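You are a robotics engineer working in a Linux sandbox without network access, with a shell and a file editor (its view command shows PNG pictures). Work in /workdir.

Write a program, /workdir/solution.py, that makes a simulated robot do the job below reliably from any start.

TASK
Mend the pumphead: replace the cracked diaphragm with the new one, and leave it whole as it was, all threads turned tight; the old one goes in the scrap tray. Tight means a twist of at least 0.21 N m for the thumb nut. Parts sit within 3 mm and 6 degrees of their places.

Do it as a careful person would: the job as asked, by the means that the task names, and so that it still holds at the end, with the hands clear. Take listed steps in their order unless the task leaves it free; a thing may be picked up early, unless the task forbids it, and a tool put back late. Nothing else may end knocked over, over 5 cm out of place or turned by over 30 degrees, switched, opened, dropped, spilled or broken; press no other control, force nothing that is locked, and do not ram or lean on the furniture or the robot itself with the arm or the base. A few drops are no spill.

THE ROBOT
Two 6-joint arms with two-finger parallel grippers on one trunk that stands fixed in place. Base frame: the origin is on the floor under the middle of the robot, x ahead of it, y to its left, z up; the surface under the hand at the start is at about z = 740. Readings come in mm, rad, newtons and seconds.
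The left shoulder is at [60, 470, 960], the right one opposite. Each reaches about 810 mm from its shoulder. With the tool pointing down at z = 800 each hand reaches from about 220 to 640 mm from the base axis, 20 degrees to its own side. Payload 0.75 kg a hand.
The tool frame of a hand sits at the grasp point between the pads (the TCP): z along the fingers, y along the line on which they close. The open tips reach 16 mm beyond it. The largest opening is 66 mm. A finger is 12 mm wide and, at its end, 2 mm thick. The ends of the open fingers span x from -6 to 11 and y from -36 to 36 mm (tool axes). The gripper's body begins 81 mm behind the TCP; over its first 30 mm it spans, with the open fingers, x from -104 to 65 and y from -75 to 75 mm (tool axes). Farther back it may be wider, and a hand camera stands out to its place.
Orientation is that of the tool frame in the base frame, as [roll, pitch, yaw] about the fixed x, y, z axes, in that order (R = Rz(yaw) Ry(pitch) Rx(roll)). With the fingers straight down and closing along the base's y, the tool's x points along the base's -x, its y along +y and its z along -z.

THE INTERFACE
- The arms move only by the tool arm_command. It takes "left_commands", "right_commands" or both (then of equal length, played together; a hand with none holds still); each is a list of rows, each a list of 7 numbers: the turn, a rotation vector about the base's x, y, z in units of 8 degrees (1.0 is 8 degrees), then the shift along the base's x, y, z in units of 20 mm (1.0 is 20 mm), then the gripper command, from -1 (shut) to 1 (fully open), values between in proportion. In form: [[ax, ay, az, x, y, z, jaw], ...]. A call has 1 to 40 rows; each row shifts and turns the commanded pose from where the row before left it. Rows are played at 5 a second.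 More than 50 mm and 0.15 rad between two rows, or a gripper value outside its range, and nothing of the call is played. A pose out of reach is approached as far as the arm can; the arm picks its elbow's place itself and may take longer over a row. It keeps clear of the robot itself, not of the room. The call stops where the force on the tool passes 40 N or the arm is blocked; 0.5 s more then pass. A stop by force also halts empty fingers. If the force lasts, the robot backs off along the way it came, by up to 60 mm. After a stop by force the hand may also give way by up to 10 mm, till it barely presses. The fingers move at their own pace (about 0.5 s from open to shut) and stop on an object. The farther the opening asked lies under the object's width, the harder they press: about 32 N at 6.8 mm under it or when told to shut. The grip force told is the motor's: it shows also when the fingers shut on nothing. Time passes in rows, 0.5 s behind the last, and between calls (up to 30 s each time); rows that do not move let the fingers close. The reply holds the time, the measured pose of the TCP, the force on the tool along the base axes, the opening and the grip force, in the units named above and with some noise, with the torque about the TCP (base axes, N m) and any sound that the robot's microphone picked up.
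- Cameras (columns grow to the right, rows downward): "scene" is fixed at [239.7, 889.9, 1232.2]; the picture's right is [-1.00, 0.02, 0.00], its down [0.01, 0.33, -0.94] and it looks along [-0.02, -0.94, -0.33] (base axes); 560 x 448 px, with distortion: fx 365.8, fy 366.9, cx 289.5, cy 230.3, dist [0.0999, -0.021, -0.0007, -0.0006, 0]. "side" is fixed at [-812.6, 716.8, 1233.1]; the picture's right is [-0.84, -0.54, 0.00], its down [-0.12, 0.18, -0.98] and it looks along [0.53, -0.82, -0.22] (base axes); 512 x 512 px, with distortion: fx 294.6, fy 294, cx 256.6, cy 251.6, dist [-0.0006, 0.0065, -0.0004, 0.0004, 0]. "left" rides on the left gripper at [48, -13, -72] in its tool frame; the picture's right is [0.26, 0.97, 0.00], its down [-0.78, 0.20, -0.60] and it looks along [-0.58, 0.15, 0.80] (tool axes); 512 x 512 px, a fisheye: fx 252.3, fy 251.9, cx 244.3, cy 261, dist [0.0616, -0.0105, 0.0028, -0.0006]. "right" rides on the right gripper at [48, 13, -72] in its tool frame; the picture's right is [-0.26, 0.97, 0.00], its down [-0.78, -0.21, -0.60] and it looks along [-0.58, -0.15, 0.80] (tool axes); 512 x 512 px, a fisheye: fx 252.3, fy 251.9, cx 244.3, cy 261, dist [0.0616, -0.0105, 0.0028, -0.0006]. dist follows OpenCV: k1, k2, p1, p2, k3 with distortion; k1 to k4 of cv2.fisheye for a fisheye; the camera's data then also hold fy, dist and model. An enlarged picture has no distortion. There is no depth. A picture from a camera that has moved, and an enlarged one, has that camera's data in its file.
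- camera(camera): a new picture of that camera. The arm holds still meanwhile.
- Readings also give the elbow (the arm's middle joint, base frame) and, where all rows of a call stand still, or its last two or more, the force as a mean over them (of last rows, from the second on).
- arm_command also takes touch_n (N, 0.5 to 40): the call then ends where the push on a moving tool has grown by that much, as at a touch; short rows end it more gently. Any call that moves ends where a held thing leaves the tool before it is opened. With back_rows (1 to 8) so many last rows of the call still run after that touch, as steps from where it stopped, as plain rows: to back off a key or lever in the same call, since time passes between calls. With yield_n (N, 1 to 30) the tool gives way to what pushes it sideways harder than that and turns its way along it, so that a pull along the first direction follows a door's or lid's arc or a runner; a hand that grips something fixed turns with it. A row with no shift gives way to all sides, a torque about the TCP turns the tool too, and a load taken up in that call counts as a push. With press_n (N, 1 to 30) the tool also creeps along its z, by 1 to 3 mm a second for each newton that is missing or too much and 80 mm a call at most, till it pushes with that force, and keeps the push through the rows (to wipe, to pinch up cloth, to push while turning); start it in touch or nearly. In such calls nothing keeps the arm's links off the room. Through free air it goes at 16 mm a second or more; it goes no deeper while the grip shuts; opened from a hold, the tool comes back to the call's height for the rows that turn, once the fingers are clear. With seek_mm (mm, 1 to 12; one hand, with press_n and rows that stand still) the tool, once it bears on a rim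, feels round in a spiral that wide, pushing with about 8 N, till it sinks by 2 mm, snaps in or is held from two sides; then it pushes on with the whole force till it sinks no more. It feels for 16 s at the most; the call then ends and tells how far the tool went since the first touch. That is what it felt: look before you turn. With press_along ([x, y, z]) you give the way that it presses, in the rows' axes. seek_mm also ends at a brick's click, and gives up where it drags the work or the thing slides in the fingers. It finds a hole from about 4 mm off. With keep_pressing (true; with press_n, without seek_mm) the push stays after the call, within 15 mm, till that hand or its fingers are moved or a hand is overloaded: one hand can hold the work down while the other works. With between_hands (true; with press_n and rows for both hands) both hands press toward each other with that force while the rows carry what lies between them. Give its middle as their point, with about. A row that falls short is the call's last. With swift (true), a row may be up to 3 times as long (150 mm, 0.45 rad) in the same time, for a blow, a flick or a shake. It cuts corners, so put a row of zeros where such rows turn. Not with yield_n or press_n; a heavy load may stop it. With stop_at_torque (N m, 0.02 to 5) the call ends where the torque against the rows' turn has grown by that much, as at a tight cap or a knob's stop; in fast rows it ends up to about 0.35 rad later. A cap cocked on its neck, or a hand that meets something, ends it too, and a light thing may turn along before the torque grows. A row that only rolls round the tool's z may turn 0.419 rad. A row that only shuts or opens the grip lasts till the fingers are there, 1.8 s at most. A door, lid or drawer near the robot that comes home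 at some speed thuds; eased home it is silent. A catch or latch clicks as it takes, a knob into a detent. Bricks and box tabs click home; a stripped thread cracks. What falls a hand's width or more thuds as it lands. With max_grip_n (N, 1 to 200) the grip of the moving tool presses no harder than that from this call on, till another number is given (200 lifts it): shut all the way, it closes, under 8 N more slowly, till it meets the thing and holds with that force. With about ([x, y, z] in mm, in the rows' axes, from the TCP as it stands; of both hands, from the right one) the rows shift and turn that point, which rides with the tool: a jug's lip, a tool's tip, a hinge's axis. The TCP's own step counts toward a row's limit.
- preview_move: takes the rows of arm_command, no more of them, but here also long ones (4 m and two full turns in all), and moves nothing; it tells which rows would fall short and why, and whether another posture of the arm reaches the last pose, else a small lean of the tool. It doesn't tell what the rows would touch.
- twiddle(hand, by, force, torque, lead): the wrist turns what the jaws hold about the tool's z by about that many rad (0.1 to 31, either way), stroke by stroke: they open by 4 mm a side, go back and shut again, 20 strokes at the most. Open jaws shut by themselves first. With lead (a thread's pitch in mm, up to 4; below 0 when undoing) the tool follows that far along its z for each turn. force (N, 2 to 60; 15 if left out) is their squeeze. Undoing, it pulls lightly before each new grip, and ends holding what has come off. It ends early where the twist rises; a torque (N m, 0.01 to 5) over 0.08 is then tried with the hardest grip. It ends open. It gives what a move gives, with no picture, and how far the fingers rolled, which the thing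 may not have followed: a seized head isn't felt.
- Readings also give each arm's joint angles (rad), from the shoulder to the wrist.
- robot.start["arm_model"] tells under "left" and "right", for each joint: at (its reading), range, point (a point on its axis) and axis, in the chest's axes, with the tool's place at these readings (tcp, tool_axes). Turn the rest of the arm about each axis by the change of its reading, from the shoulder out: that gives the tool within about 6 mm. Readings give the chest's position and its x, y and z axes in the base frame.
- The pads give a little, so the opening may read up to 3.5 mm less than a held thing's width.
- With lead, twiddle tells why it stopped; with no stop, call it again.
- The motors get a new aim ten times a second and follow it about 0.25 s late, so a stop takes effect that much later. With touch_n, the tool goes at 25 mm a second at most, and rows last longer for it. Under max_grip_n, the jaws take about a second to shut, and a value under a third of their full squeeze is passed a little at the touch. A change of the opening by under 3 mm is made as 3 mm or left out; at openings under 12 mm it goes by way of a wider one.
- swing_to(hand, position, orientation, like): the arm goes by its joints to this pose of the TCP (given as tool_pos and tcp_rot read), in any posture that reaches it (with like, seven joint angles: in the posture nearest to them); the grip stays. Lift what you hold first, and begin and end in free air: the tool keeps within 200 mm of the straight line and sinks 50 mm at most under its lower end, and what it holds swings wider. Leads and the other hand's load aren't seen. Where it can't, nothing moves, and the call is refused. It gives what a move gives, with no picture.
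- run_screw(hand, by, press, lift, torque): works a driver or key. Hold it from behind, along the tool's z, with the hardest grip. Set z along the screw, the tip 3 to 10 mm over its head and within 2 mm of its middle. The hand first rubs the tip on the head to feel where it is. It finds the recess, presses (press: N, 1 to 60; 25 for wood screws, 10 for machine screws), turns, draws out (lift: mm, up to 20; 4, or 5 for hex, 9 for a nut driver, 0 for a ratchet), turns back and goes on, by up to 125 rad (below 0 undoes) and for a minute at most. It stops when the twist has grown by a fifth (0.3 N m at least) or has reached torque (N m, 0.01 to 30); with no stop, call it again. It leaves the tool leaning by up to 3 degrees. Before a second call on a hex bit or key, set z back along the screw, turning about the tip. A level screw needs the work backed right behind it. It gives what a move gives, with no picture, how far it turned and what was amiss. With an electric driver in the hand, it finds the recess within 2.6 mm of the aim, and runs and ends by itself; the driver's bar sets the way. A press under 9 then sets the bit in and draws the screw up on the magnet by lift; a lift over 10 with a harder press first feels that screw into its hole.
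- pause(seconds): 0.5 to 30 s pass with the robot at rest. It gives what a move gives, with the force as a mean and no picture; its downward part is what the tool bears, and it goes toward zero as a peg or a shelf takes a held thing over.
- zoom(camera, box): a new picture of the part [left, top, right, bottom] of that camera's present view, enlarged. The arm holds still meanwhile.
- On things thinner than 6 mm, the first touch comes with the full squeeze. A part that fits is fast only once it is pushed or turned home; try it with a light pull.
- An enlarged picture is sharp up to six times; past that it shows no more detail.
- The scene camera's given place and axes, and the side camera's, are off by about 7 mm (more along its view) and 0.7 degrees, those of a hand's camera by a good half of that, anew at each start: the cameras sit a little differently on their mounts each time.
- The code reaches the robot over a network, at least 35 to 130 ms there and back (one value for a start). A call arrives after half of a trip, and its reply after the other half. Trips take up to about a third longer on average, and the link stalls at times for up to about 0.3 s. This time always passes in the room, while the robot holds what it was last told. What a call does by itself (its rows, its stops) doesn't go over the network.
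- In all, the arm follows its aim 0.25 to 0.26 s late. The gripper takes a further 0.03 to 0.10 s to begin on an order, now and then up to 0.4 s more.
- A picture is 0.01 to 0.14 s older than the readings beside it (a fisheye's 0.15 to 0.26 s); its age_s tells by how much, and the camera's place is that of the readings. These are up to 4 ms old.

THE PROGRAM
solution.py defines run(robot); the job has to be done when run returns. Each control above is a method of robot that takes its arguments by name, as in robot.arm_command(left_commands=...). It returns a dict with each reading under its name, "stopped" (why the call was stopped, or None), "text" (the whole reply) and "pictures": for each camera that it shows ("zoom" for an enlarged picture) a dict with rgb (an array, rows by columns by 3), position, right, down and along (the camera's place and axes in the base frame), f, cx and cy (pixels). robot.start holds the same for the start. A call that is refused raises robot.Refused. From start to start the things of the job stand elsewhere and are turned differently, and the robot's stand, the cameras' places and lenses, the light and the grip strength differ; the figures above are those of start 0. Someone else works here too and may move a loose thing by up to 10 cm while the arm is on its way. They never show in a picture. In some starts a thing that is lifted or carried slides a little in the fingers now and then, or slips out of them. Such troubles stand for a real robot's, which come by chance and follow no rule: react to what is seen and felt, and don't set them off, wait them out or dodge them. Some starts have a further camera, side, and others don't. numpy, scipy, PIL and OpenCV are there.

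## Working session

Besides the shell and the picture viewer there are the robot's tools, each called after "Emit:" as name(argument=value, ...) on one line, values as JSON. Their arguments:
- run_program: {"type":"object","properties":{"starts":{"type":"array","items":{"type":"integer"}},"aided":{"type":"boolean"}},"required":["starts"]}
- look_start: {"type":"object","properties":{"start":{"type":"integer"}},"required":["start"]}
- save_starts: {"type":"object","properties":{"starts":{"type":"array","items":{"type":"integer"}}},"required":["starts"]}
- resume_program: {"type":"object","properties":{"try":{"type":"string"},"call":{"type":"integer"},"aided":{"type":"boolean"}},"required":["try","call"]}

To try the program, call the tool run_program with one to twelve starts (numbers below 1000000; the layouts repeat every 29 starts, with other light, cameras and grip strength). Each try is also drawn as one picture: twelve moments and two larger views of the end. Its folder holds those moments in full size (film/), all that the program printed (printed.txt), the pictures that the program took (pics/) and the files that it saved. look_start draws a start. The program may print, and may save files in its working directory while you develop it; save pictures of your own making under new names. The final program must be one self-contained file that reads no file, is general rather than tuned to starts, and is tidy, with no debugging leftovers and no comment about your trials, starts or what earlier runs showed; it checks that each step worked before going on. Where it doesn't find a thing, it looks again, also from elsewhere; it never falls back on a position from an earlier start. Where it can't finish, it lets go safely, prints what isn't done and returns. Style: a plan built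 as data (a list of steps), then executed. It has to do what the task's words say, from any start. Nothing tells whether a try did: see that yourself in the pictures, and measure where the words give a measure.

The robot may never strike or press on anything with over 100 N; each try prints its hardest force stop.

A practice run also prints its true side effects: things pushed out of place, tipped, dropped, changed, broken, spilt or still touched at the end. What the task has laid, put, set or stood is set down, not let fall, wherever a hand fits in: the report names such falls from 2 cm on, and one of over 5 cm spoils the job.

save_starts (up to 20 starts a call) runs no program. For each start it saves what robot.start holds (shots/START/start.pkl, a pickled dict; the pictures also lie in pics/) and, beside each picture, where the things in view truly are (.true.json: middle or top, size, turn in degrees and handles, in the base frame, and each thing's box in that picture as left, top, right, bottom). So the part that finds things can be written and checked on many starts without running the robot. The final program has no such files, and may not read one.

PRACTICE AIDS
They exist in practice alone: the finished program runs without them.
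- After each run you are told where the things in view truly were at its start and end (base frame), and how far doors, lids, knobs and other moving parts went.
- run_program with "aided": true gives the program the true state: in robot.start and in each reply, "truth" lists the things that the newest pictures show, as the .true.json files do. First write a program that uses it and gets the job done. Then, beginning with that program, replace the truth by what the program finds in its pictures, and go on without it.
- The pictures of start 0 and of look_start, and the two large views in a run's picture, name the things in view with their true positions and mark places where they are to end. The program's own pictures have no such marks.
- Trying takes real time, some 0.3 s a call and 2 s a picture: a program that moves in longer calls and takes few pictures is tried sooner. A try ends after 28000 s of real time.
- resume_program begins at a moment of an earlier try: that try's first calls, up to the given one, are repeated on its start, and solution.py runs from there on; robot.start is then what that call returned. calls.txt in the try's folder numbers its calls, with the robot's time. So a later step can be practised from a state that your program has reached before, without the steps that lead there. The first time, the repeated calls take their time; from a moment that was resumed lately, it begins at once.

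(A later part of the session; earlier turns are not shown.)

View /tmp/m.png

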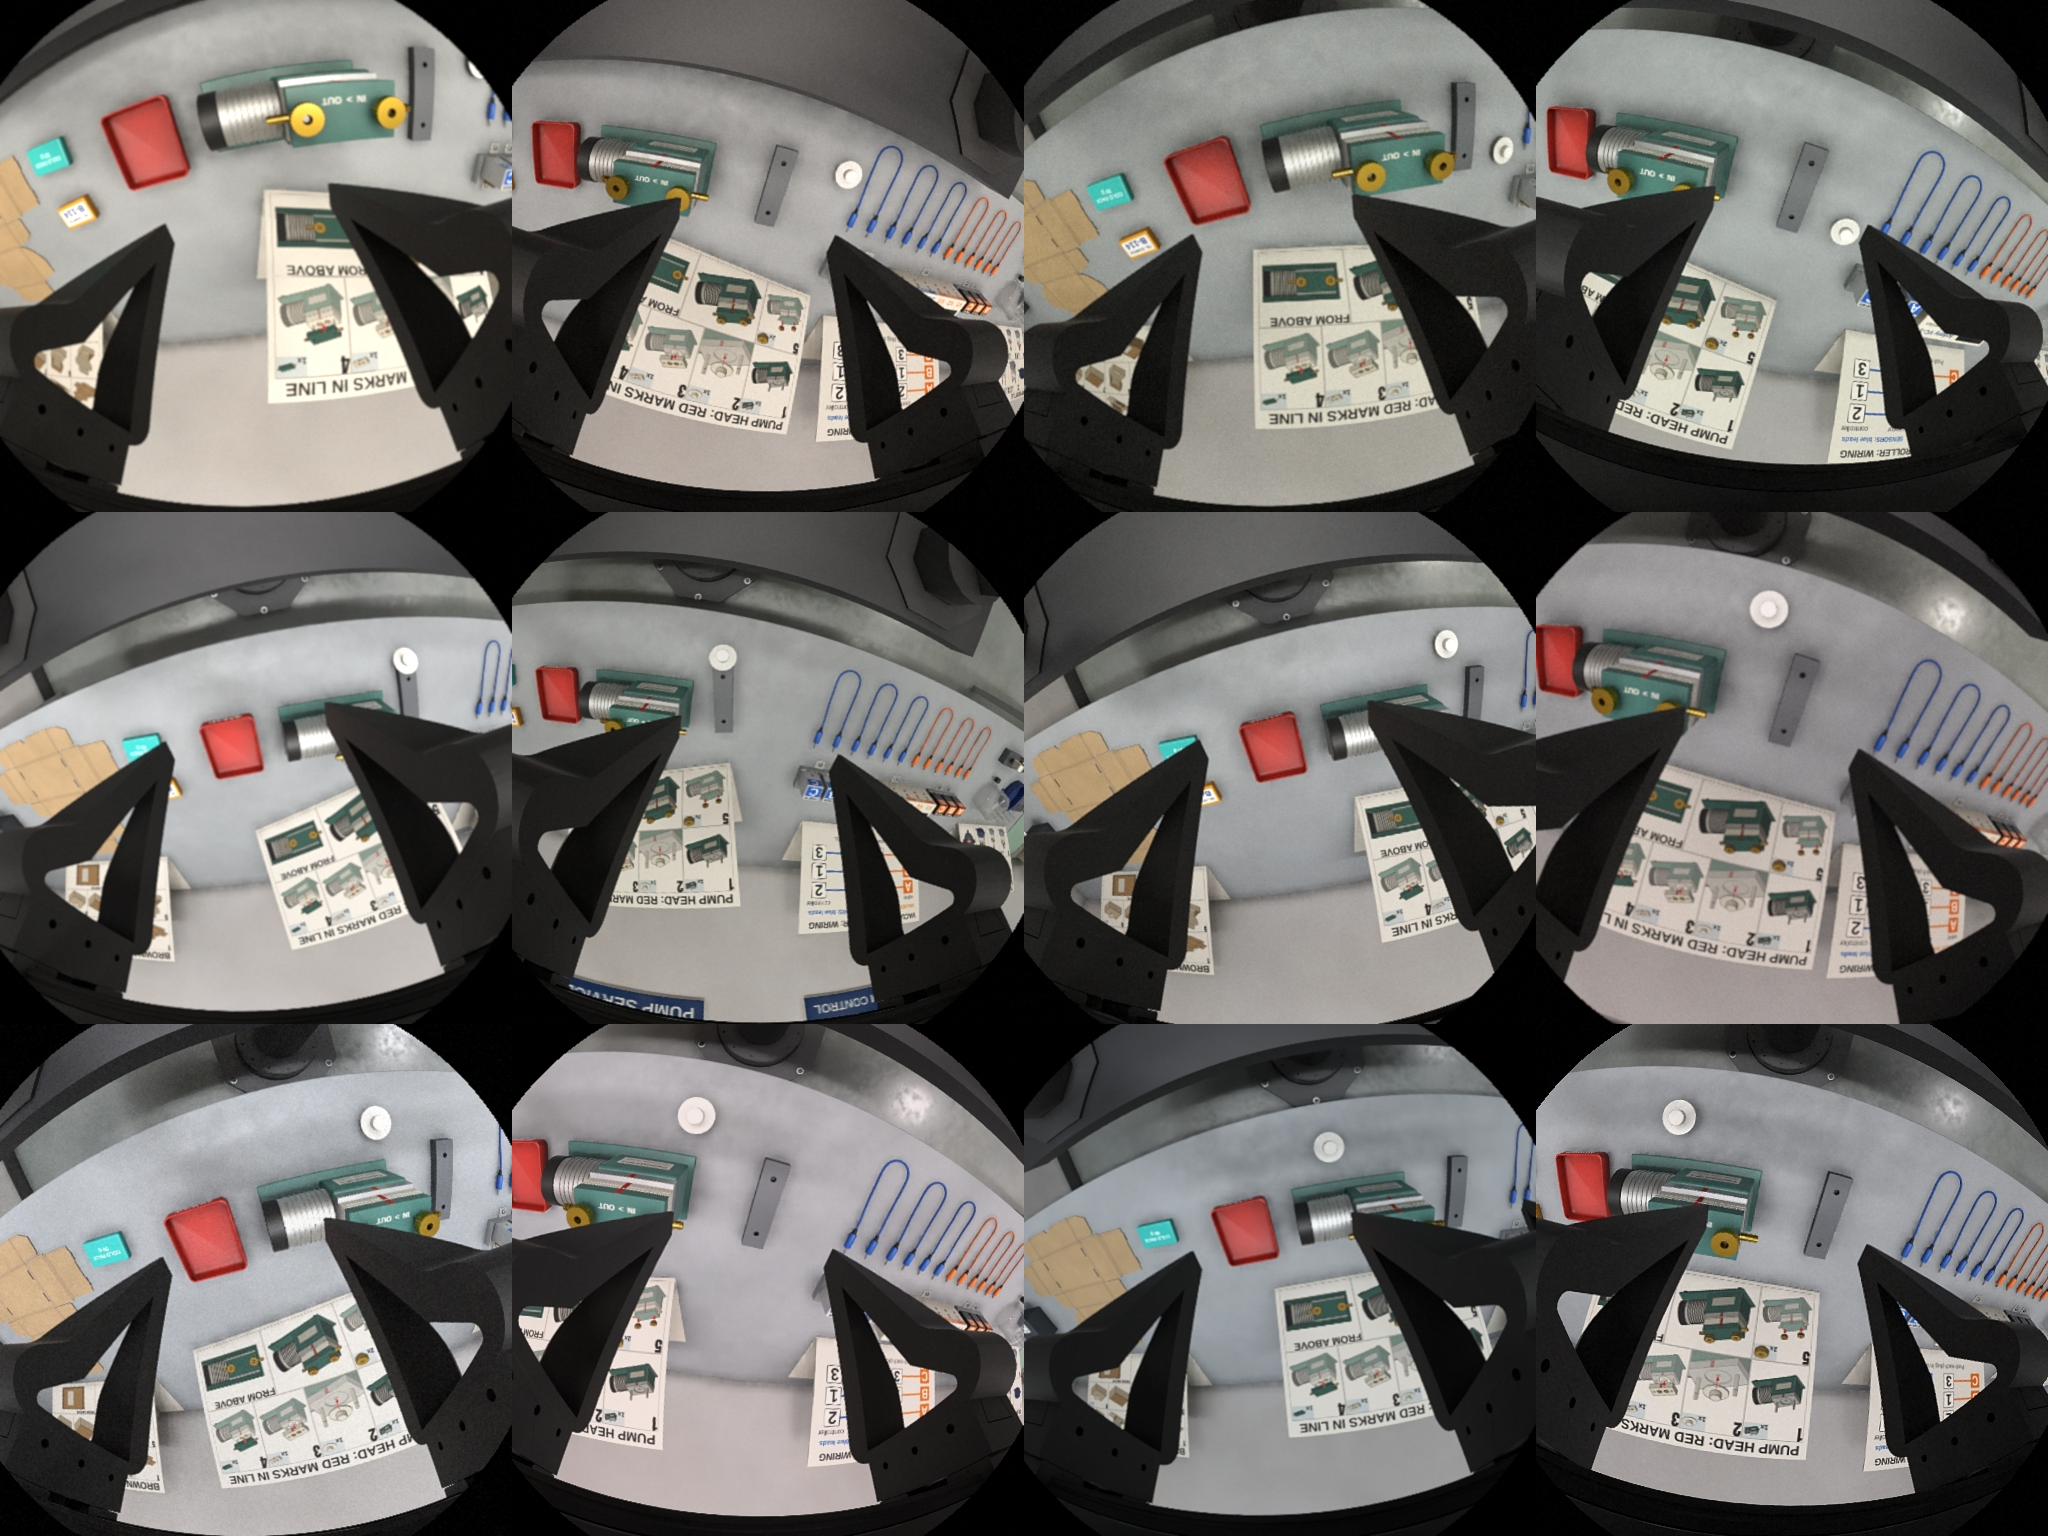

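```bash
cd /workdir; cat > solution.py <<'E'
import numpy as np, pickle
from scipy.spatial.transform import Rotation as Rot
def run(robot):
    print(dir(robot))
    r=robot.zoom(camera='right',box=[200,290,420,470]); print(r['text']); print({k:v for k,v in r['pictures']['zoom'].items() if k!='rgb'}, r['pictures']['zoom']['rgb'].shape)
    r=robot.zoom(camera='scene',box=[0,170,150,320])
    r=robot.zoom(camera='scene',box=[150,210,240,300])
    r=robot.zoom(camera='scene',box=[135,285,215,365])
    r=robot.zoom(camera='side',box=[90,240,170,320])
    r=robot.zoom(camera='left',box=[200,160,310,270])
    r=robot.arm_command(left_commands=[[0,0,0,0,0,0,1]]*2); print(r['text']); print(r.keys(), r['pictures'].keys())
    r=robot.arm_command(left_commands=[[0,0,0,0,0,0,1]]*2); print(r['text'])
    r=robot.arm_command(left_commands=[[0,0,0,0,1,0,1]]*10); print(r['text'])
    r=robot.arm_command(left_commands=[[0,0,0,0,0,0,1]]*2); print(r['text'])
    r=robot.arm_command(right_commands=[[0,0,0,0.8,0.5,-0.4,1]]*10); print(r['text'])
    r=robot.arm_command(right_commands=[[0,0,0,0,0,0,1]]*2); print(r['text'])
    r=robot.camera(camera='right')
    r=robot.zoom(camera='right',box=[100,40,400,340])
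E
```

```text
(no output)
```

Emit:
run_program(starts=[0], aided=true)

```text
start 0: the program ran to its end; ended at 10 s after 14 calls; force stops 0; side effects: none; picture: runs/003_start0/film.png
truly, at the start (base frame, mm): new diaphragm middle [480.0, 184.0, 752.0], turned -29.0 degrees; valve plate middle [482.0, -80.0, 844.0], turned -90.0 degrees; head cover middle [482.0, -80.0, 862.0], turned -90.0 degrees; thumb nut middle [482.0, -41.0, 878.0], turned -90.0 degrees; thumb nut middle [482.0, -119.0, 878.0], turned -90.0 degrees; scrap tray top [492.0, -315.0, 744.0], turned 90.0 degrees; spares block middle [482.0, 90.0, 748.0], turned -90.0 degrees; spare pump middle [482.0, -120.0, 810.0], turned -90.0 degrees; blue lead middle [409.0, 273.0, 743.0]; blue plug middle [503.0, 249.0, 746.0], turned 90.0 degrees; blue plug middle [503.0, 296.0, 746.0], turned 90.0 degrees; scrap tray middle [492.0, -315.0, 752.0], turned -90.0 degrees; blue lead middle [409.0, 368.0, 743.0]; blue plug middle [503.0, 344.0, 746.0], turned 90.0 degrees
truly, at the end (base frame, mm): new diaphragm middle [480.0, 184.0, 752.0], turned -29.0 degrees; valve plate middle [482.0, -80.0, 844.0], turned -90.0 degrees; head cover middle [482.0, -80.0, 862.0], turned -90.0 degrees; thumb nut middle [482.0, -41.0, 878.0], turned -90.0 degrees; thumb nut middle [482.0, -119.0, 878.0], turned -90.0 degrees; scrap tray top [492.0, -315.0, 744.0], turned 90.0 degrees; spare pump middle [482.0, -120.0, 810.0], turned -90.0 degrees; blue lead middle [409.0, 273.0, 743.0]; spares block middle [482.0, 90.0, 748.0], turned -90.0 degrees; blue lead middle [409.0, 368.0, 743.0]; blue plug middle [503.0, 249.0, 746.0], turned 90.0 degrees; blue plug middle [503.0, 296.0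, 746.0], turned 90.0 degrees; blue plug middle [503.0, 344.0, 746.0], turned 90.0 degrees; scrap tray middle [492.0, -315.0, 752.0], turned -90.0 degrees; blue plug middle [503.0, 391.0, 746.0], turned 90.0 degrees; blue plug middle [503.0, 438.0, 746.0], turned 90.0 degrees
1, 1.2]
left_mean force: [4.53, -3.16, 1.38]
left_wrist_torque: [0.07, 0.03, -0.01]
left_grip_width: 66.0
left_finger_force: 0.0
left_joint angles: [0.618, -0.017, 0.0, 1.672, 0.002, 1.508, 0.611]
left_elbow: [104.0, 439.1, 1261.0]
right_tool_pos: [308.7, -171.3, 1068.3]
right_tcp_rot: [-3.131, -0.01, -3.137]
right_contact_force: [0.4, 0.9, -0.1]
right_mean force: [0.86, 1.49, 1.09]
right_wrist_torque: [-0.12, 0.02, 0.0]
right_grip_width: 66.0
right_finger_force: 0.0
right_joint angles: [0.876, 0.11, 0.0, 1.407, 0.002, 1.641, 0.871]
right_elbow: [118.9, -398.8, 1252.1]
left joints allow a turn about the tool's z of: [3.665, -2.443]
chest position: [0.0, 0.0, 959.9]
chest axes: [[1.0, 0.0, 0.0], [0.0, 1.0, 0.0], [0.0, 0.0, 1.0]]
time: 8.4
left_tool_pos: [344.2, 267.6, 1036.3]
left_tcp_rot: [3.131, -0.017, 3.135]
left_contact_force: [4.3, -3.0, 0.7]
left_wrist_torque: [0.1, 0.0, 0.01]
left_grip_width: 66.0
left_finger_force: 0.0
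left_joint angles: [0.618, -0.019, 0.0, 1.674, 0.002, 1.508, 0.611]
left_elbow: [104.0, 439.1, 1261.0]
right_tool_pos: [453.8, -78.9, 996.0]
right_tcp_rot: [-3.133, -0.009, -3.138]
right_contact_force: [-4.8, -2.9, -1.2]
right_wrist_torque: [0.05, -0.15, -0.05]
right_grip_width: 66.0
right_finger_force: 0.2
right_joint angles: [0.782, 0.929, 0.0, 0.288, 0.002, 1.937, 0.778]
right_elbow: [255.9, -276.1, 1091.9]
right hand out of reach, approached as far as the arm can: row 10 (row 10: the arm is stretched; short by 17.0 mm and 0.0 rad)
right joints allow a turn about the tool's z of: [2.269, -3.84]
chest position: [0.0, 0.0, 959.9]
chest axes: [[1.0, 0.0, 0.0], [0.0, 1.0, 0.0], [0.0, 0.0, 1.0]]
time: 9.4
left_tool_pos: [344.1, 267.6, 1036.3]
left_tcp_rot: [3.131, -0.017, 3.135]
left_contact_force: [3.5, -2.7, 0.8]
left_mean force: [3.61, -2.82, 0.99]
left_wrist_torque: [0.06, -0.01, 0.0]
left_grip_width: 66.0
left_finger_force: 0.0
left_joint angles: [0.618, -0.019, 0.0, 1.674, 0.002, 1.506, 0.611]
left_elbow: [104.0, 439.1, 1261.0]
right_tool_pos: [453.8, -78.9, 996.1]
right_tcp_rot: [-3.134, -0.009, -3.138]
right_contact_force: [-3.6, -4.4, 0.0]
right_mean force: [-4.23, -3.69, -0.7]
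right_wrist_torque: [0.07, -0.15, -0.02]
right_grip_width: 66.0
right_finger_force: 0.1
right_joint angles: [0.782, 0.929, 0.0, 0.288, 0.002, 1.937, 0.778]
right_elbow: [255.9, -276.1, 1091.9]
right joints allow a turn about the tool's z of: [2.269, -3.84]
chest position: [0.0, 0.0, 959.9]
chest axes: [[1.0, 0.0, 0.0], [0.0, 1.0, 0.0], [0.0, 0.0, 1.0]]
```

```bash
cd /workdir; ls runs runs/003_start0 runs/003_start0/pics; head -c 5000 runs/003_start0/printed.txt; cat runs/003_start0/calls.txt
```

```text
runs:
003_start0

runs/003_start0:
calls.txt
film
film.png
pics
printed.txt
solution.py

runs/003_start0/pics:
000_left.json
000_left.png
000_right.json
000_right.png
000_scene.json
000_scene.png
000_side.json
000_side.png
001_zoom.json
001_zoom.png
002_zoom.json
002_zoom.png
003_zoom.json
003_zoom.png
004_zoom.json
004_zoom.png
005_zoom.json
005_zoom.png
006_zoom.json
006_zoom.png
014_right.json
014_right.png
015_zoom.json
015_zoom.png
['Refused', '__class__', '__copy__', '__deepcopy__', '__delattr__', '__dict__', '__dir__', '__doc__', '__eq__', '__firstlineno__', '__format__', '__ge__', '__getattr__', '__getattribute__', '__getstate__', '__gt__', '__hash__', '__init__', '__init_subclass__', '__le__', '__lt__', '__module__', '__ne__', '__new__', '__reduce__', '__reduce_ex__', '__repr__', '__setattr__', '__sizeof__', '__static_attributes__', '__str__', '__subclasshook__', '__weakref__', '_answer', '_n', 'start']
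1.58 times; it has an f, cx and cy of its own
{'position': array([ 260.8, -157.4, 1142.2]), 'right': array([ 0.2516,  0.9678, -0.0135]), 'down': array([ 0.781 , -0.1947,  0.5933]), 'along': array([ 0.5716, -0.1598, -0.8048]), 'f': 399.4, 'cx': 88.0, 'cy': -19.9, 'age_s': 0.226} (512, 512, 3)
time: 1.4
left_tool_pos: [345.9, 68.6, 1034.5]
left_tcp_rot: [3.128, -0.01, 3.138]
left_contact_force: [3.2, -2.9, 2.2]
left_mean force: [2.11, -2.8, 1.92]
left_wrist_torque: [0.07, 0.13, -0.02]
left_grip_width: 66.0
left_finger_force: 0.1
left_joint angles: [0.951, 0.513, 0.0, 0.916, 0.002, 1.73, 0.948]
left_elbow: [176.0, 307.9, 1192.1]
right_tool_pos: [308.8, -171.2, 1068.6]
right_tcp_rot: [-3.131, -0.009, -3.137]
right_contact_force: [1.6, 1.5, 2.3]
right_mean force: [1.05, 1.82, 1.9]
right_wrist_torque: [-0.11, 0.03, 0.02]
right_grip_width: 66.0
right_finger_force: 0.1
right_joint angles: [0.876, 0.11, 0.0, 1.405, 0.002, 1.641, 0.871]
right_elbow: [118.9, -398.8, 1252.1]
left joints allow a turn about the tool's z of: [4.014, -2.094]
chest position: [0.0, 0.0, 959.9]
chest axes: [[1.0, 0.0, 0.0], [0.0, 1.0, 0.0], [0.0, 0.0, 1.0]]
dict_keys(['stopped', 'text', 'time', 'left_tool_pos', 'left_tcp_rot', 'left_contact_force', 'left_mean force', 'left_wrist_torque', 'left_grip_width', 'left_finger_force', 'left_joint angles', 'left_elbow', 'right_tool_pos', 'right_tcp_rot', 'right_contact_force', 'right_mean force', 'right_wrist_torque', 'right_grip_width', 'right_finger_force', 'right_joint angles', 'right_elbow', "left joints allow a turn about the tool's z of", 'chest position', 'chest axes', 'truth', 'pictures']) dict_keys([])
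time: 2.3
left_tool_pos: [345.9, 68.6, 1034.4]
left_tcp_rot: [3.128, -0.01, 3.138]
left_contact_force: [1.9, -3.2, 2.0]
left_mean force: [2.04, -2.59, 1.7]
left_wrist_torque: [0.09, 0.12, -0.02]
left_grip_width: 66.0
left_finger_force: 0.0
left_joint angles: [0.951, 0.513, 0.0, 0.918, 0.002, 1.73, 0.948]
left_elbow: [175.0, 308.0, 1192.1]
right_tool_pos: [308.7, -171.3, 1068.5]
right_tcp_rot: [-3.131, -0.009, -3.137]
right_contact_force: [1.7, 1.6, 1.0]
right_mean force: [1.45, 1.82, 1.48]
right_wrist_torque: [-0.15, 0.04, 0.0]
right_grip_width: 66.0
right_finger_force: 0.1
right_joint angles: [0.876, 0.11, 0.0, 1.407, 0.002, 1.641, 0.871]
right_elbow: [118.9, -398.8, 1252.1]
left joints allow a turn about the tool's z of: [4.014, -2.094]
chest position: [0.0, 0.0, 959.9]
chest axes: [[1.0, 0.0, 0.0], [0.0, 1.0, 0.0], [0.0, 0.0, 1.0]]
time: 4.9
left_tool_pos: [344.3, 267.1, 1036.1]
left_tcp_rot: [3.129, -0.016, 3.136]
left_contact_force: [5.6, -4.4, 1.7]
left_wrist_torque: [0.11, 0.1, 0.0]
left_grip_width: 66.0
left_finger_force: 0.1
left_joint angles: [0.621, -0.017, 0.0, 1.672, 0.0, 1.508, 0.614]
left_elbow: [103.8, 438.0, 1260.9]
right_tool_pos: [308.7, -171.3, 1068.4]
right_tcp_rot: [-3.131, -0.01, -3.137]
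right_contact_force: [0.8, 1.4, 0.9]
right_wrist_torque: [-0.09, -0.01, 0.0]
right_grip_width: 66.0
right_finger_force: 0.1
right_joint angles: [0.876, 0.11, 0.0, 1.407, 0.002, 1.641, 0.871]
right_elbow: [118.9, -398.8, 1252.1]
left joints allow a turn about the tool's z of: [3.665, -2.443]
chest position: [0.0, 0.0, 959.9]
chest axes: [[1.0, 0.0, 0.0], [0.0, 1.0, 0.0], [0.0, 0.0, 1.0]]
time: 5.8
left_tool_pos: [344.4, 267.5, 1036.1]
left_tcp_rot: [3.131, -0.016, 3.135]
left_contact_force: [3.7, -3.1, 1.2]
left_mean force: [4.53, -3.16, 1.38]
left_wrist_torque: [0.07, 0.03, -0.01]
left_grip_width: 66.0
left_finger_force: 0.0
left_joint angles: [0.618, -0.017, 0.0, 1.672, 0.002, 1.508, 0.611]
left_elbow: [104.0, 439.1, 1261.0]
right_tool_pos: [308.7, -171.3, 1068.3]
right_tcp_rot: [-3.131, -0.01, -3.137]
right_contact_force: [0.4, 0.9, -0.1]
right_mean force: [0.86, 1.49, 1.09]
right_wrist_torque: [-0.12, 0.02, 0.0]
right_grip_width: 66.0
right_finger_force: 0.0
right_joint angles: [0.876, 0.11, 0.0, 1.407, 0.002, 1.641, 0.871]
right_elbow: [118.9, -398.8, 1252.1]
left joints allow a turn about the tool's z of: [3.665, -2.443]
chest position: [0.0, 0.0, 959.9]
chest axes: [[1.0, 0.0, 0.0], [0.0, 1.0, 0.0], [0.0, 0.0, 1.0]]
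time: 8.4
left_tool_pos: [344.2, 267.6, 1036.3]
left_tcp_rot: [3.131, -0.017, 3.135]
left_contact_force: [4.3, -3.0, 0.7]
left_wrist_torque: [0.1, 0.0, 0.01]
left_grip_width: 66.0
left_finger_force: 0.0
left_joint angles: [0.618, -0.019, 0.0, 1.674, 0.002, 1.508, 0.611]
left_elbow: [104.0, 439.1, 1261.0]
right_tool_pos: [453.8, -78.9, 996.0]
right_tcp_rot: [-3.133, -0.009, -3.138]
right_contact_1 0.1 s zoom
2 0.2 s zoom
3 0.2 s zoom
4 0.3 s zoom
5 0.3 s zoom
6 0.4 s zoom
7 1.4 s arm_command
8 2.3 s arm_command
9 4.9 s arm_command
10 5.8 s arm_command
11 8.4 s arm_command
12 9.4 s arm_command
13 9.4 s camera
14 9.5 s zoom
```

```bash
cd /workdir; cat > mont.py <<'E'
import sys
from PIL import Image, ImageDraw
# usage: mont.py cols size files...
cols=int(sys.argv[1]); sz=int(sys.argv[2]); fs=sys.argv[3:]
rows=(len(fs)+cols-1)//cols
W=Image.new('RGB',(cols*sz,rows*sz))
for i,f in enumerate(fs):
    im=Image.open(f).convert('RGB'); k=sz/max(im.size); im=im.resize((int(im.size[0]*k),int(im.size[1]*k)),Image.LANCZOS)
    ImageDraw.Draw(im).text((3,3),'/'.join(f.split('/')[-3::2]) if f.count('/')>=2 else f,fill=(255,255,0))
    W.paste(im,((i%cols)*sz,(i//cols)*sz))
W.save('/tmp/m.png')
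E
P=runs/003_start0/pics; python3 mont.py 3 512 $P/001_zoom.png $P/002_zoom.png $P/003_zoom.png $P/004_zoom.png $P/005_zoom.png $P/015_zoom.png
```

```text
(no output)
```

View /tmp/m.png

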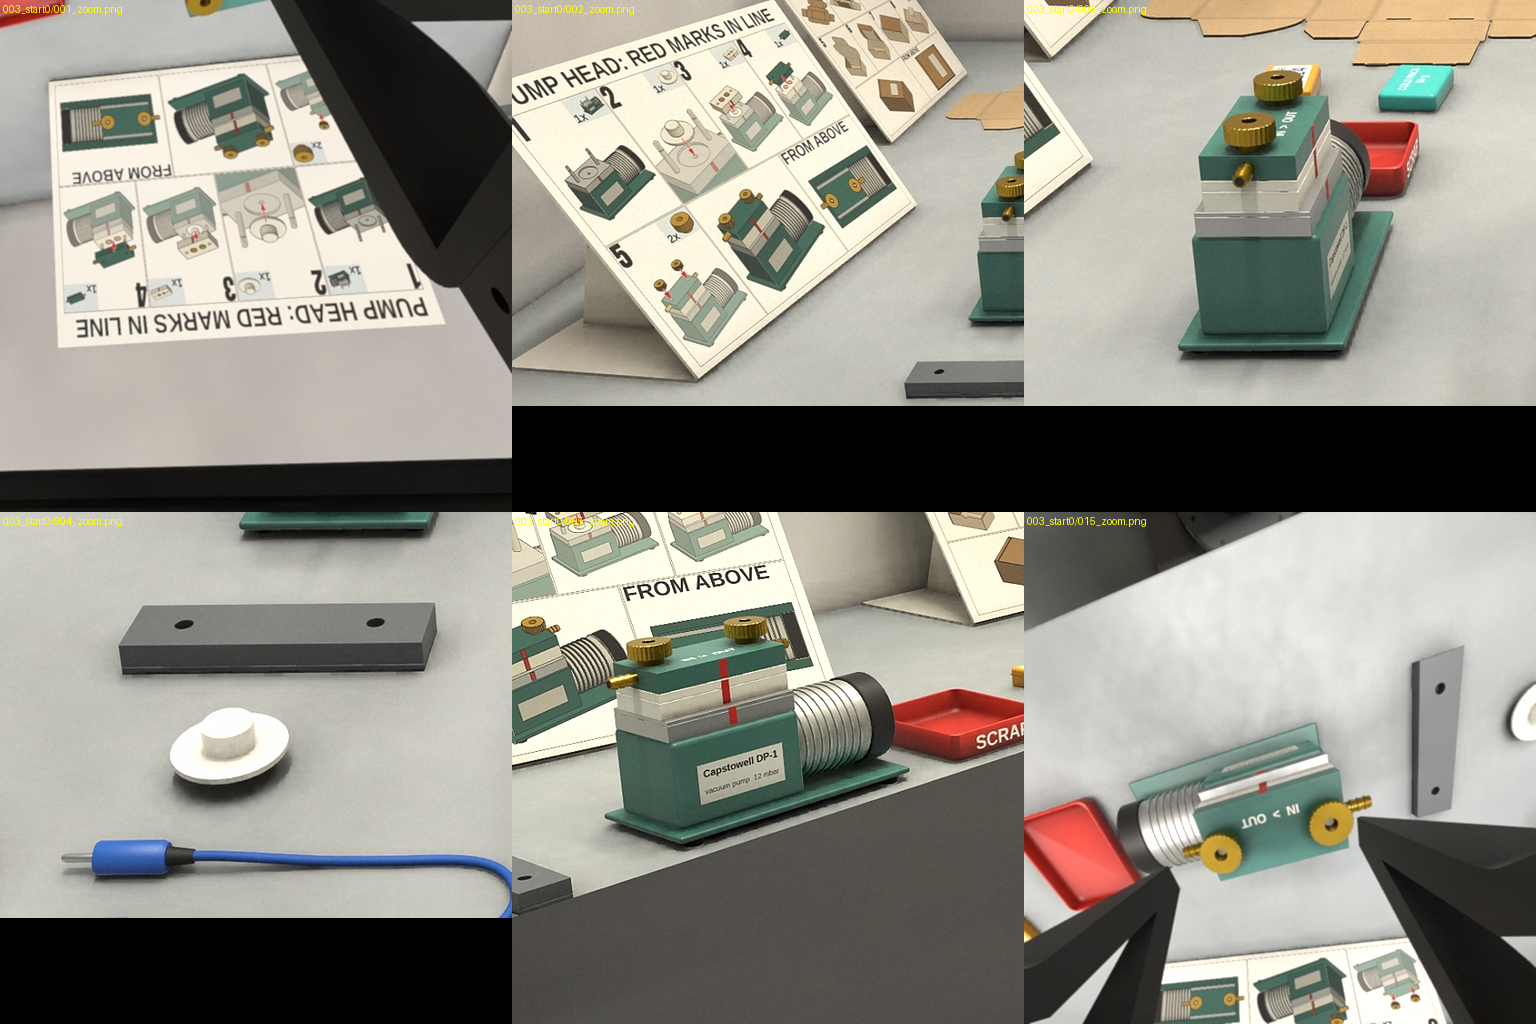

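```bash
cd /workdir; cat > solution.py <<'E'
import numpy as np, pickle
from scipy.spatial.transform import Rotation as Rot
def run(robot):
    for b in ([222,378,278,434],[272,372,328,428],[315,365,371,421],[355,358,411,414]):
        robot.zoom(camera='right',box=b)
    for b in ([10,200,55,245],[35,190,80,235],[55,180,100,225]):
        robot.zoom(camera='scene',box=b)
    robot.zoom(camera='side',box=[50,288,78,316])
    robot.zoom(camera='side',box=[40,225,110,295])
E
```

```text
(no output)
```

Emit:
run_program(starts=[0], aided=true)

```text
start 0: the program ran to its end; ended at 1 s after 9 calls; force stops 0; side effects: none; picture: runs/004_start0/film.png
truly, at the start (base frame, mm): new diaphragm middle [480.0, 184.0, 752.0], turned -29.0 degrees; valve plate middle [482.0, -80.0, 844.0], turned -90.0 degrees; head cover middle [482.0, -80.0, 862.0], turned -90.0 degrees; thumb nut middle [482.0, -41.0, 878.0], turned -90.0 degrees; thumb nut middle [482.0, -119.0, 878.0], turned -90.0 degrees; scrap tray top [492.0, -315.0, 744.0], turned 90.0 degrees; spares block middle [482.0, 90.0, 748.0], turned -90.0 degrees; spare pump middle [482.0, -120.0, 810.0], turned -90.0 degrees; blue lead middle [409.0, 273.0, 743.0]; blue plug middle [503.0, 249.0, 746.0], turned 90.0 degrees; blue plug middle [503.0, 296.0, 746.0], turned 90.0 degrees; scrap tray middle [492.0, -315.0, 752.0], turned -90.0 degrees; blue lead middle [409.0, 368.0, 743.0]; blue plug middle [503.0, 344.0, 746.0], turned 90.0 degrees
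truly, at the end (base frame, mm): new diaphragm middle [480.0, 184.0, 752.0], turned -29.0 degrees; valve plate middle [482.0, -80.0, 844.0], turned -90.0 degrees; head cover middle [482.0, -80.0, 862.0], turned -90.0 degrees; thumb nut middle [482.0, -41.0, 878.0], turned -90.0 degrees; thumb nut middle [482.0, -119.0, 878.0], turned -90.0 degrees; scrap tray top [492.0, -315.0, 744.0], turned 90.0 degrees; spares block middle [482.0, 90.0, 748.0], turned -90.0 degrees; spare pump middle [482.0, -120.0, 810.0], turned -90.0 degrees; blue lead middle [409.0, 273.0, 743.0]; blue plug middle [503.0, 249.0, 746.0], turned 90.0 degrees; blue plug middle [503.0, 296.0, 746.0], turned 90.0 degrees; scrap tray middle [492.0, -315.0, 752.0], turned -90.0 degrees; blue lead middle [409.0, 368.0, 743.0]; blue plug middle [503.0, 344.0, 746.0], turned 90.0 degrees
```

```bash
cd /workdir; R=$(ls -d runs/* | tail -1); python3 mont.py 3 512 $R/pics/*_zoom.png
```

```text
(no output)
```

View /tmp/m.png

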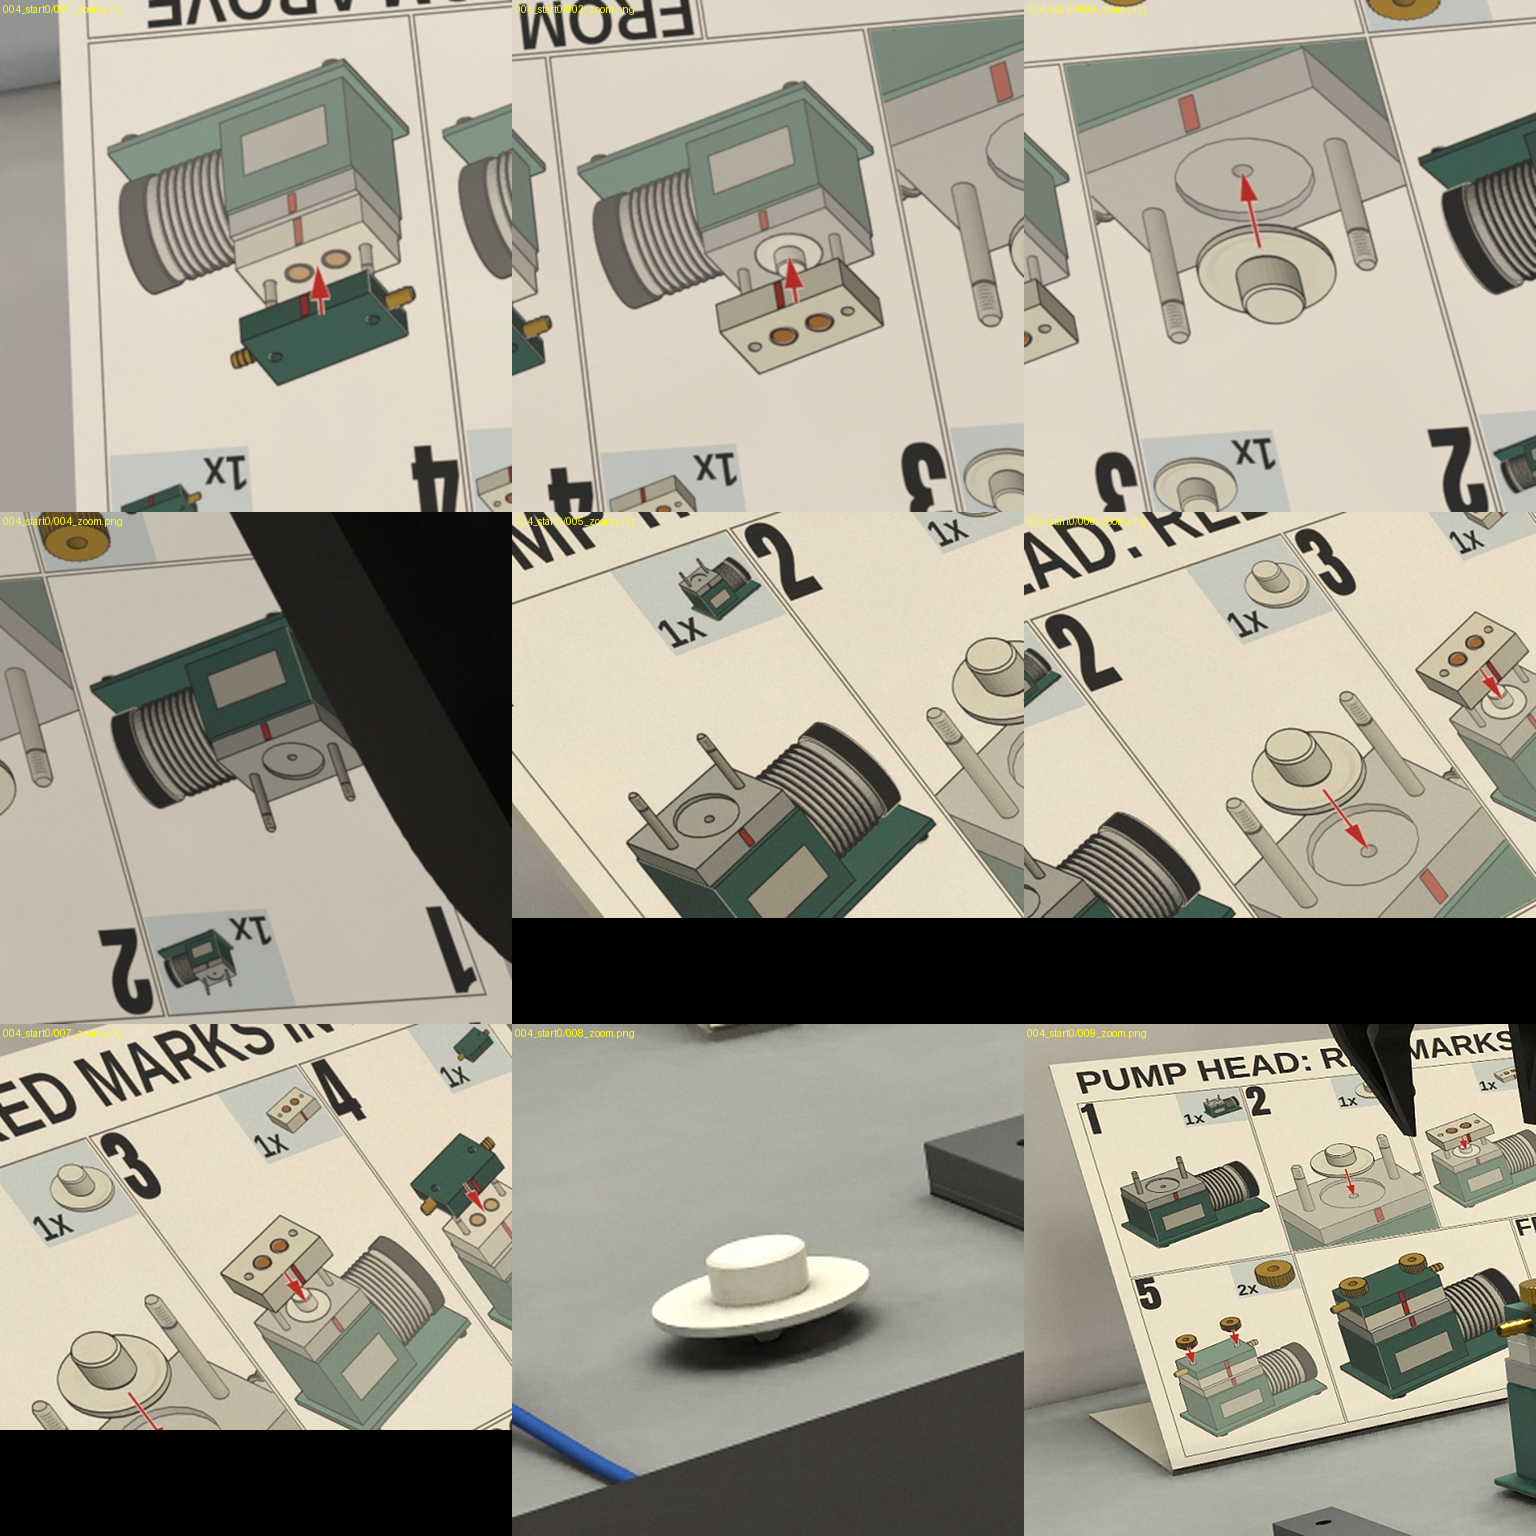

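```bash
cd /workdir; df -h . | tail -1; mkdir -p dev; cat > dev/lib0.py <<'E'
import numpy as np, pickle, cv2, time
from scipy.spatial.transform import Rotation as Rot
class Log:
    def __init__(s,robot):
        s.r=robot; s.start=robot.start; s.Refused=robot.Refused; s.f=open('log.pkl','wb'); s.n=0; s.put('start',{},robot.start)
    def put(s,name,kw,r):
        q=dict(r); q['pictures']={c:{**{k:v for k,v in p.items() if k!='rgb'},'png':cv2.imencode('.png',p['rgb'])[1]} for c,p in r.get('pictures',{}).items()}
        pickle.dump((s.n,name,kw,q),s.f); s.f.flush()
    def __getattr__(s,name):
        def f(**kw):
            r=getattr(s.r,name)(**kw); s.n+=1; s.put(name,kw,r); return r
        return f
def down(yaw=0,lean=(0,0,0)):
    return Rot.from_rotvec(np.radians(lean)).as_matrix()@Rot.from_euler('z',yaw,degrees=True).as_matrix()@np.diag([-1.,1,-1])
class A:
    def __init__(s,robot):
        s.r=robot; s.last=robot.start; s.jaw={'left':1,'right':1}
    def pose(s,h):
        return np.array(s.last[h+'_tool_pos']),Rot.from_euler('xyz',s.last[h+'_tcp_rot']).as_matrix()
    def rows(s,h,rows,**kw):
        s.last=s.r.arm_command(**{h+'_commands':[[float(x) for x in r] for r in rows]},**kw); return s.last
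    def rel(s,h,d,w=(0,0,0),step=25,hold=1,**kw):
        d=np.array(d,float); w=np.array(w,float)
        n=int(max(1,np.ceil(np.linalg.norm(d)/step),np.ceil(np.linalg.norm(w)/0.12)))
        return s.rows(h,[[*(w/n/np.radians(8)),*(d/n/20),s.jaw[h]]]*n+[[0]*6+[s.jaw[h]]]*hold,**kw)
    def go(s,h,p,R,**kw):
        p0,R0=s.pose(h)
        return s.rel(h,np.array(p)-p0,Rot.from_matrix(R@R0.T).as_rotvec(),**kw)
    def grip(s,h,w,**kw):
        s.jaw[h]=w/33-1; return s.rows(h,[[0]*6+[s.jaw[h]]]*2,**kw)
    def show(s,h,tag=''):
        r=s.last; extra=[l for l in r['text'].split('\n') if not l.startswith(('left_','right_','chest','time')) and 'joints allow' not in l]
        print(s.r.n,tag,r[h+'_tool_pos'],r[h+'_tcp_rot'],r[h+'_contact_force'],r[h+'_wrist_torque'],r[h+'_grip_width'],r[h+'_finger_force'],r['stopped'] or '',extra or '')
E
cat > dev/e1.py <<'E'
def run(robot):
    robot=Log(robot); a=A(robot)
    C=np.array([t for t in robot.start['truth'] if t['name']=='head cover'][0]['centre'])
    a.go('right',[250,-400,1050],down())
    h='left'
    for i in range(8): a.rel(h,[0,0,-0.5]); a.show(h,'dz-.5')
    for i in range(8): a.rel(h,[0,0,0.5]); a.show(h,'dz+.5')
    for i in range(6): a.rel(h,[0.5,0.5,0]); a.show(h,'dxy+.5')
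    rng=np.random.default_rng(1)
    for h,sg in (('left',1),('right',-1)):
        for w in (66,45,25,0,66):
            a.grip(h,w); robot.camera(camera=h)
        P=[([-90,0,130],0,(0,0,0)),([-50,0,90],0,(0,0,0)),([-20,0,65],0,(0,0,0)),([0,0,65],-45*sg,(0,0,0)),([0,0,65],-90*sg,(0,0,0)),([0,-40*sg,70],-90*sg,(-10*sg,0,0)),
           ([0,60*sg,70],-90*sg,(0,0,0)),([0,120*sg,100],-90*sg,(0,0,0)),([0,60*sg,100],-135*sg,(0,0,0)),([-30,60*sg,100],-175*sg,(0,0,0)),([-100,120*sg,120],-90*sg,(0,0,0)),([-130,150*sg,-40],-45*sg,(0,0,0)),
           ([-130,0,0],-20*sg,(0,0,0)),([-20,60*sg,120],30*sg,(0,0,0)),([0,70*sg,90],90*sg,(0,0,0)),([0,0,80],0,(0,-15,0)),([0,60*sg,80],0,(0,12,0)),([0,60*sg,80],0,(12*sg,0,0)),([-90,0,130],0,(0,0,0))]
        for d,yaw,lean in P:
            a.go(h,C+d,down(yaw,lean),hold=2); a.show(h,str(d))
            p=robot.camera(camera=h)['pictures'][h]
            pts=np.array([[x,y,z] for x in(-45,45) for y in (-75,75) for z in (-60,25)])+C-p['position']
            c=pts@np.array([p['right'],p['down'],p['along']]).T
            th=np.arctan2(np.hypot(c[:,0],c[:,1]),c[:,2]); uv=c[:,:2]/np.hypot(c[:,0],c[:,1])[:,None]*(th*(1+.05*th**2))[:,None]*p['f']+[p['cx'],p['cy']]
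            b=np.clip([*(uv.min(0)-10),*(uv.max(0)+10)],0,511)
            try: robot.zoom(camera=h,box=[int(x) for x in b])
            except robot.Refused as e: print(e)
        a.go(h,[250,400*sg,1050],down())
E
cat dev/lib0.py dev/e1.py > solution.py
```

```text
/dev/vda        252G  1.5G   80G   2% /
```

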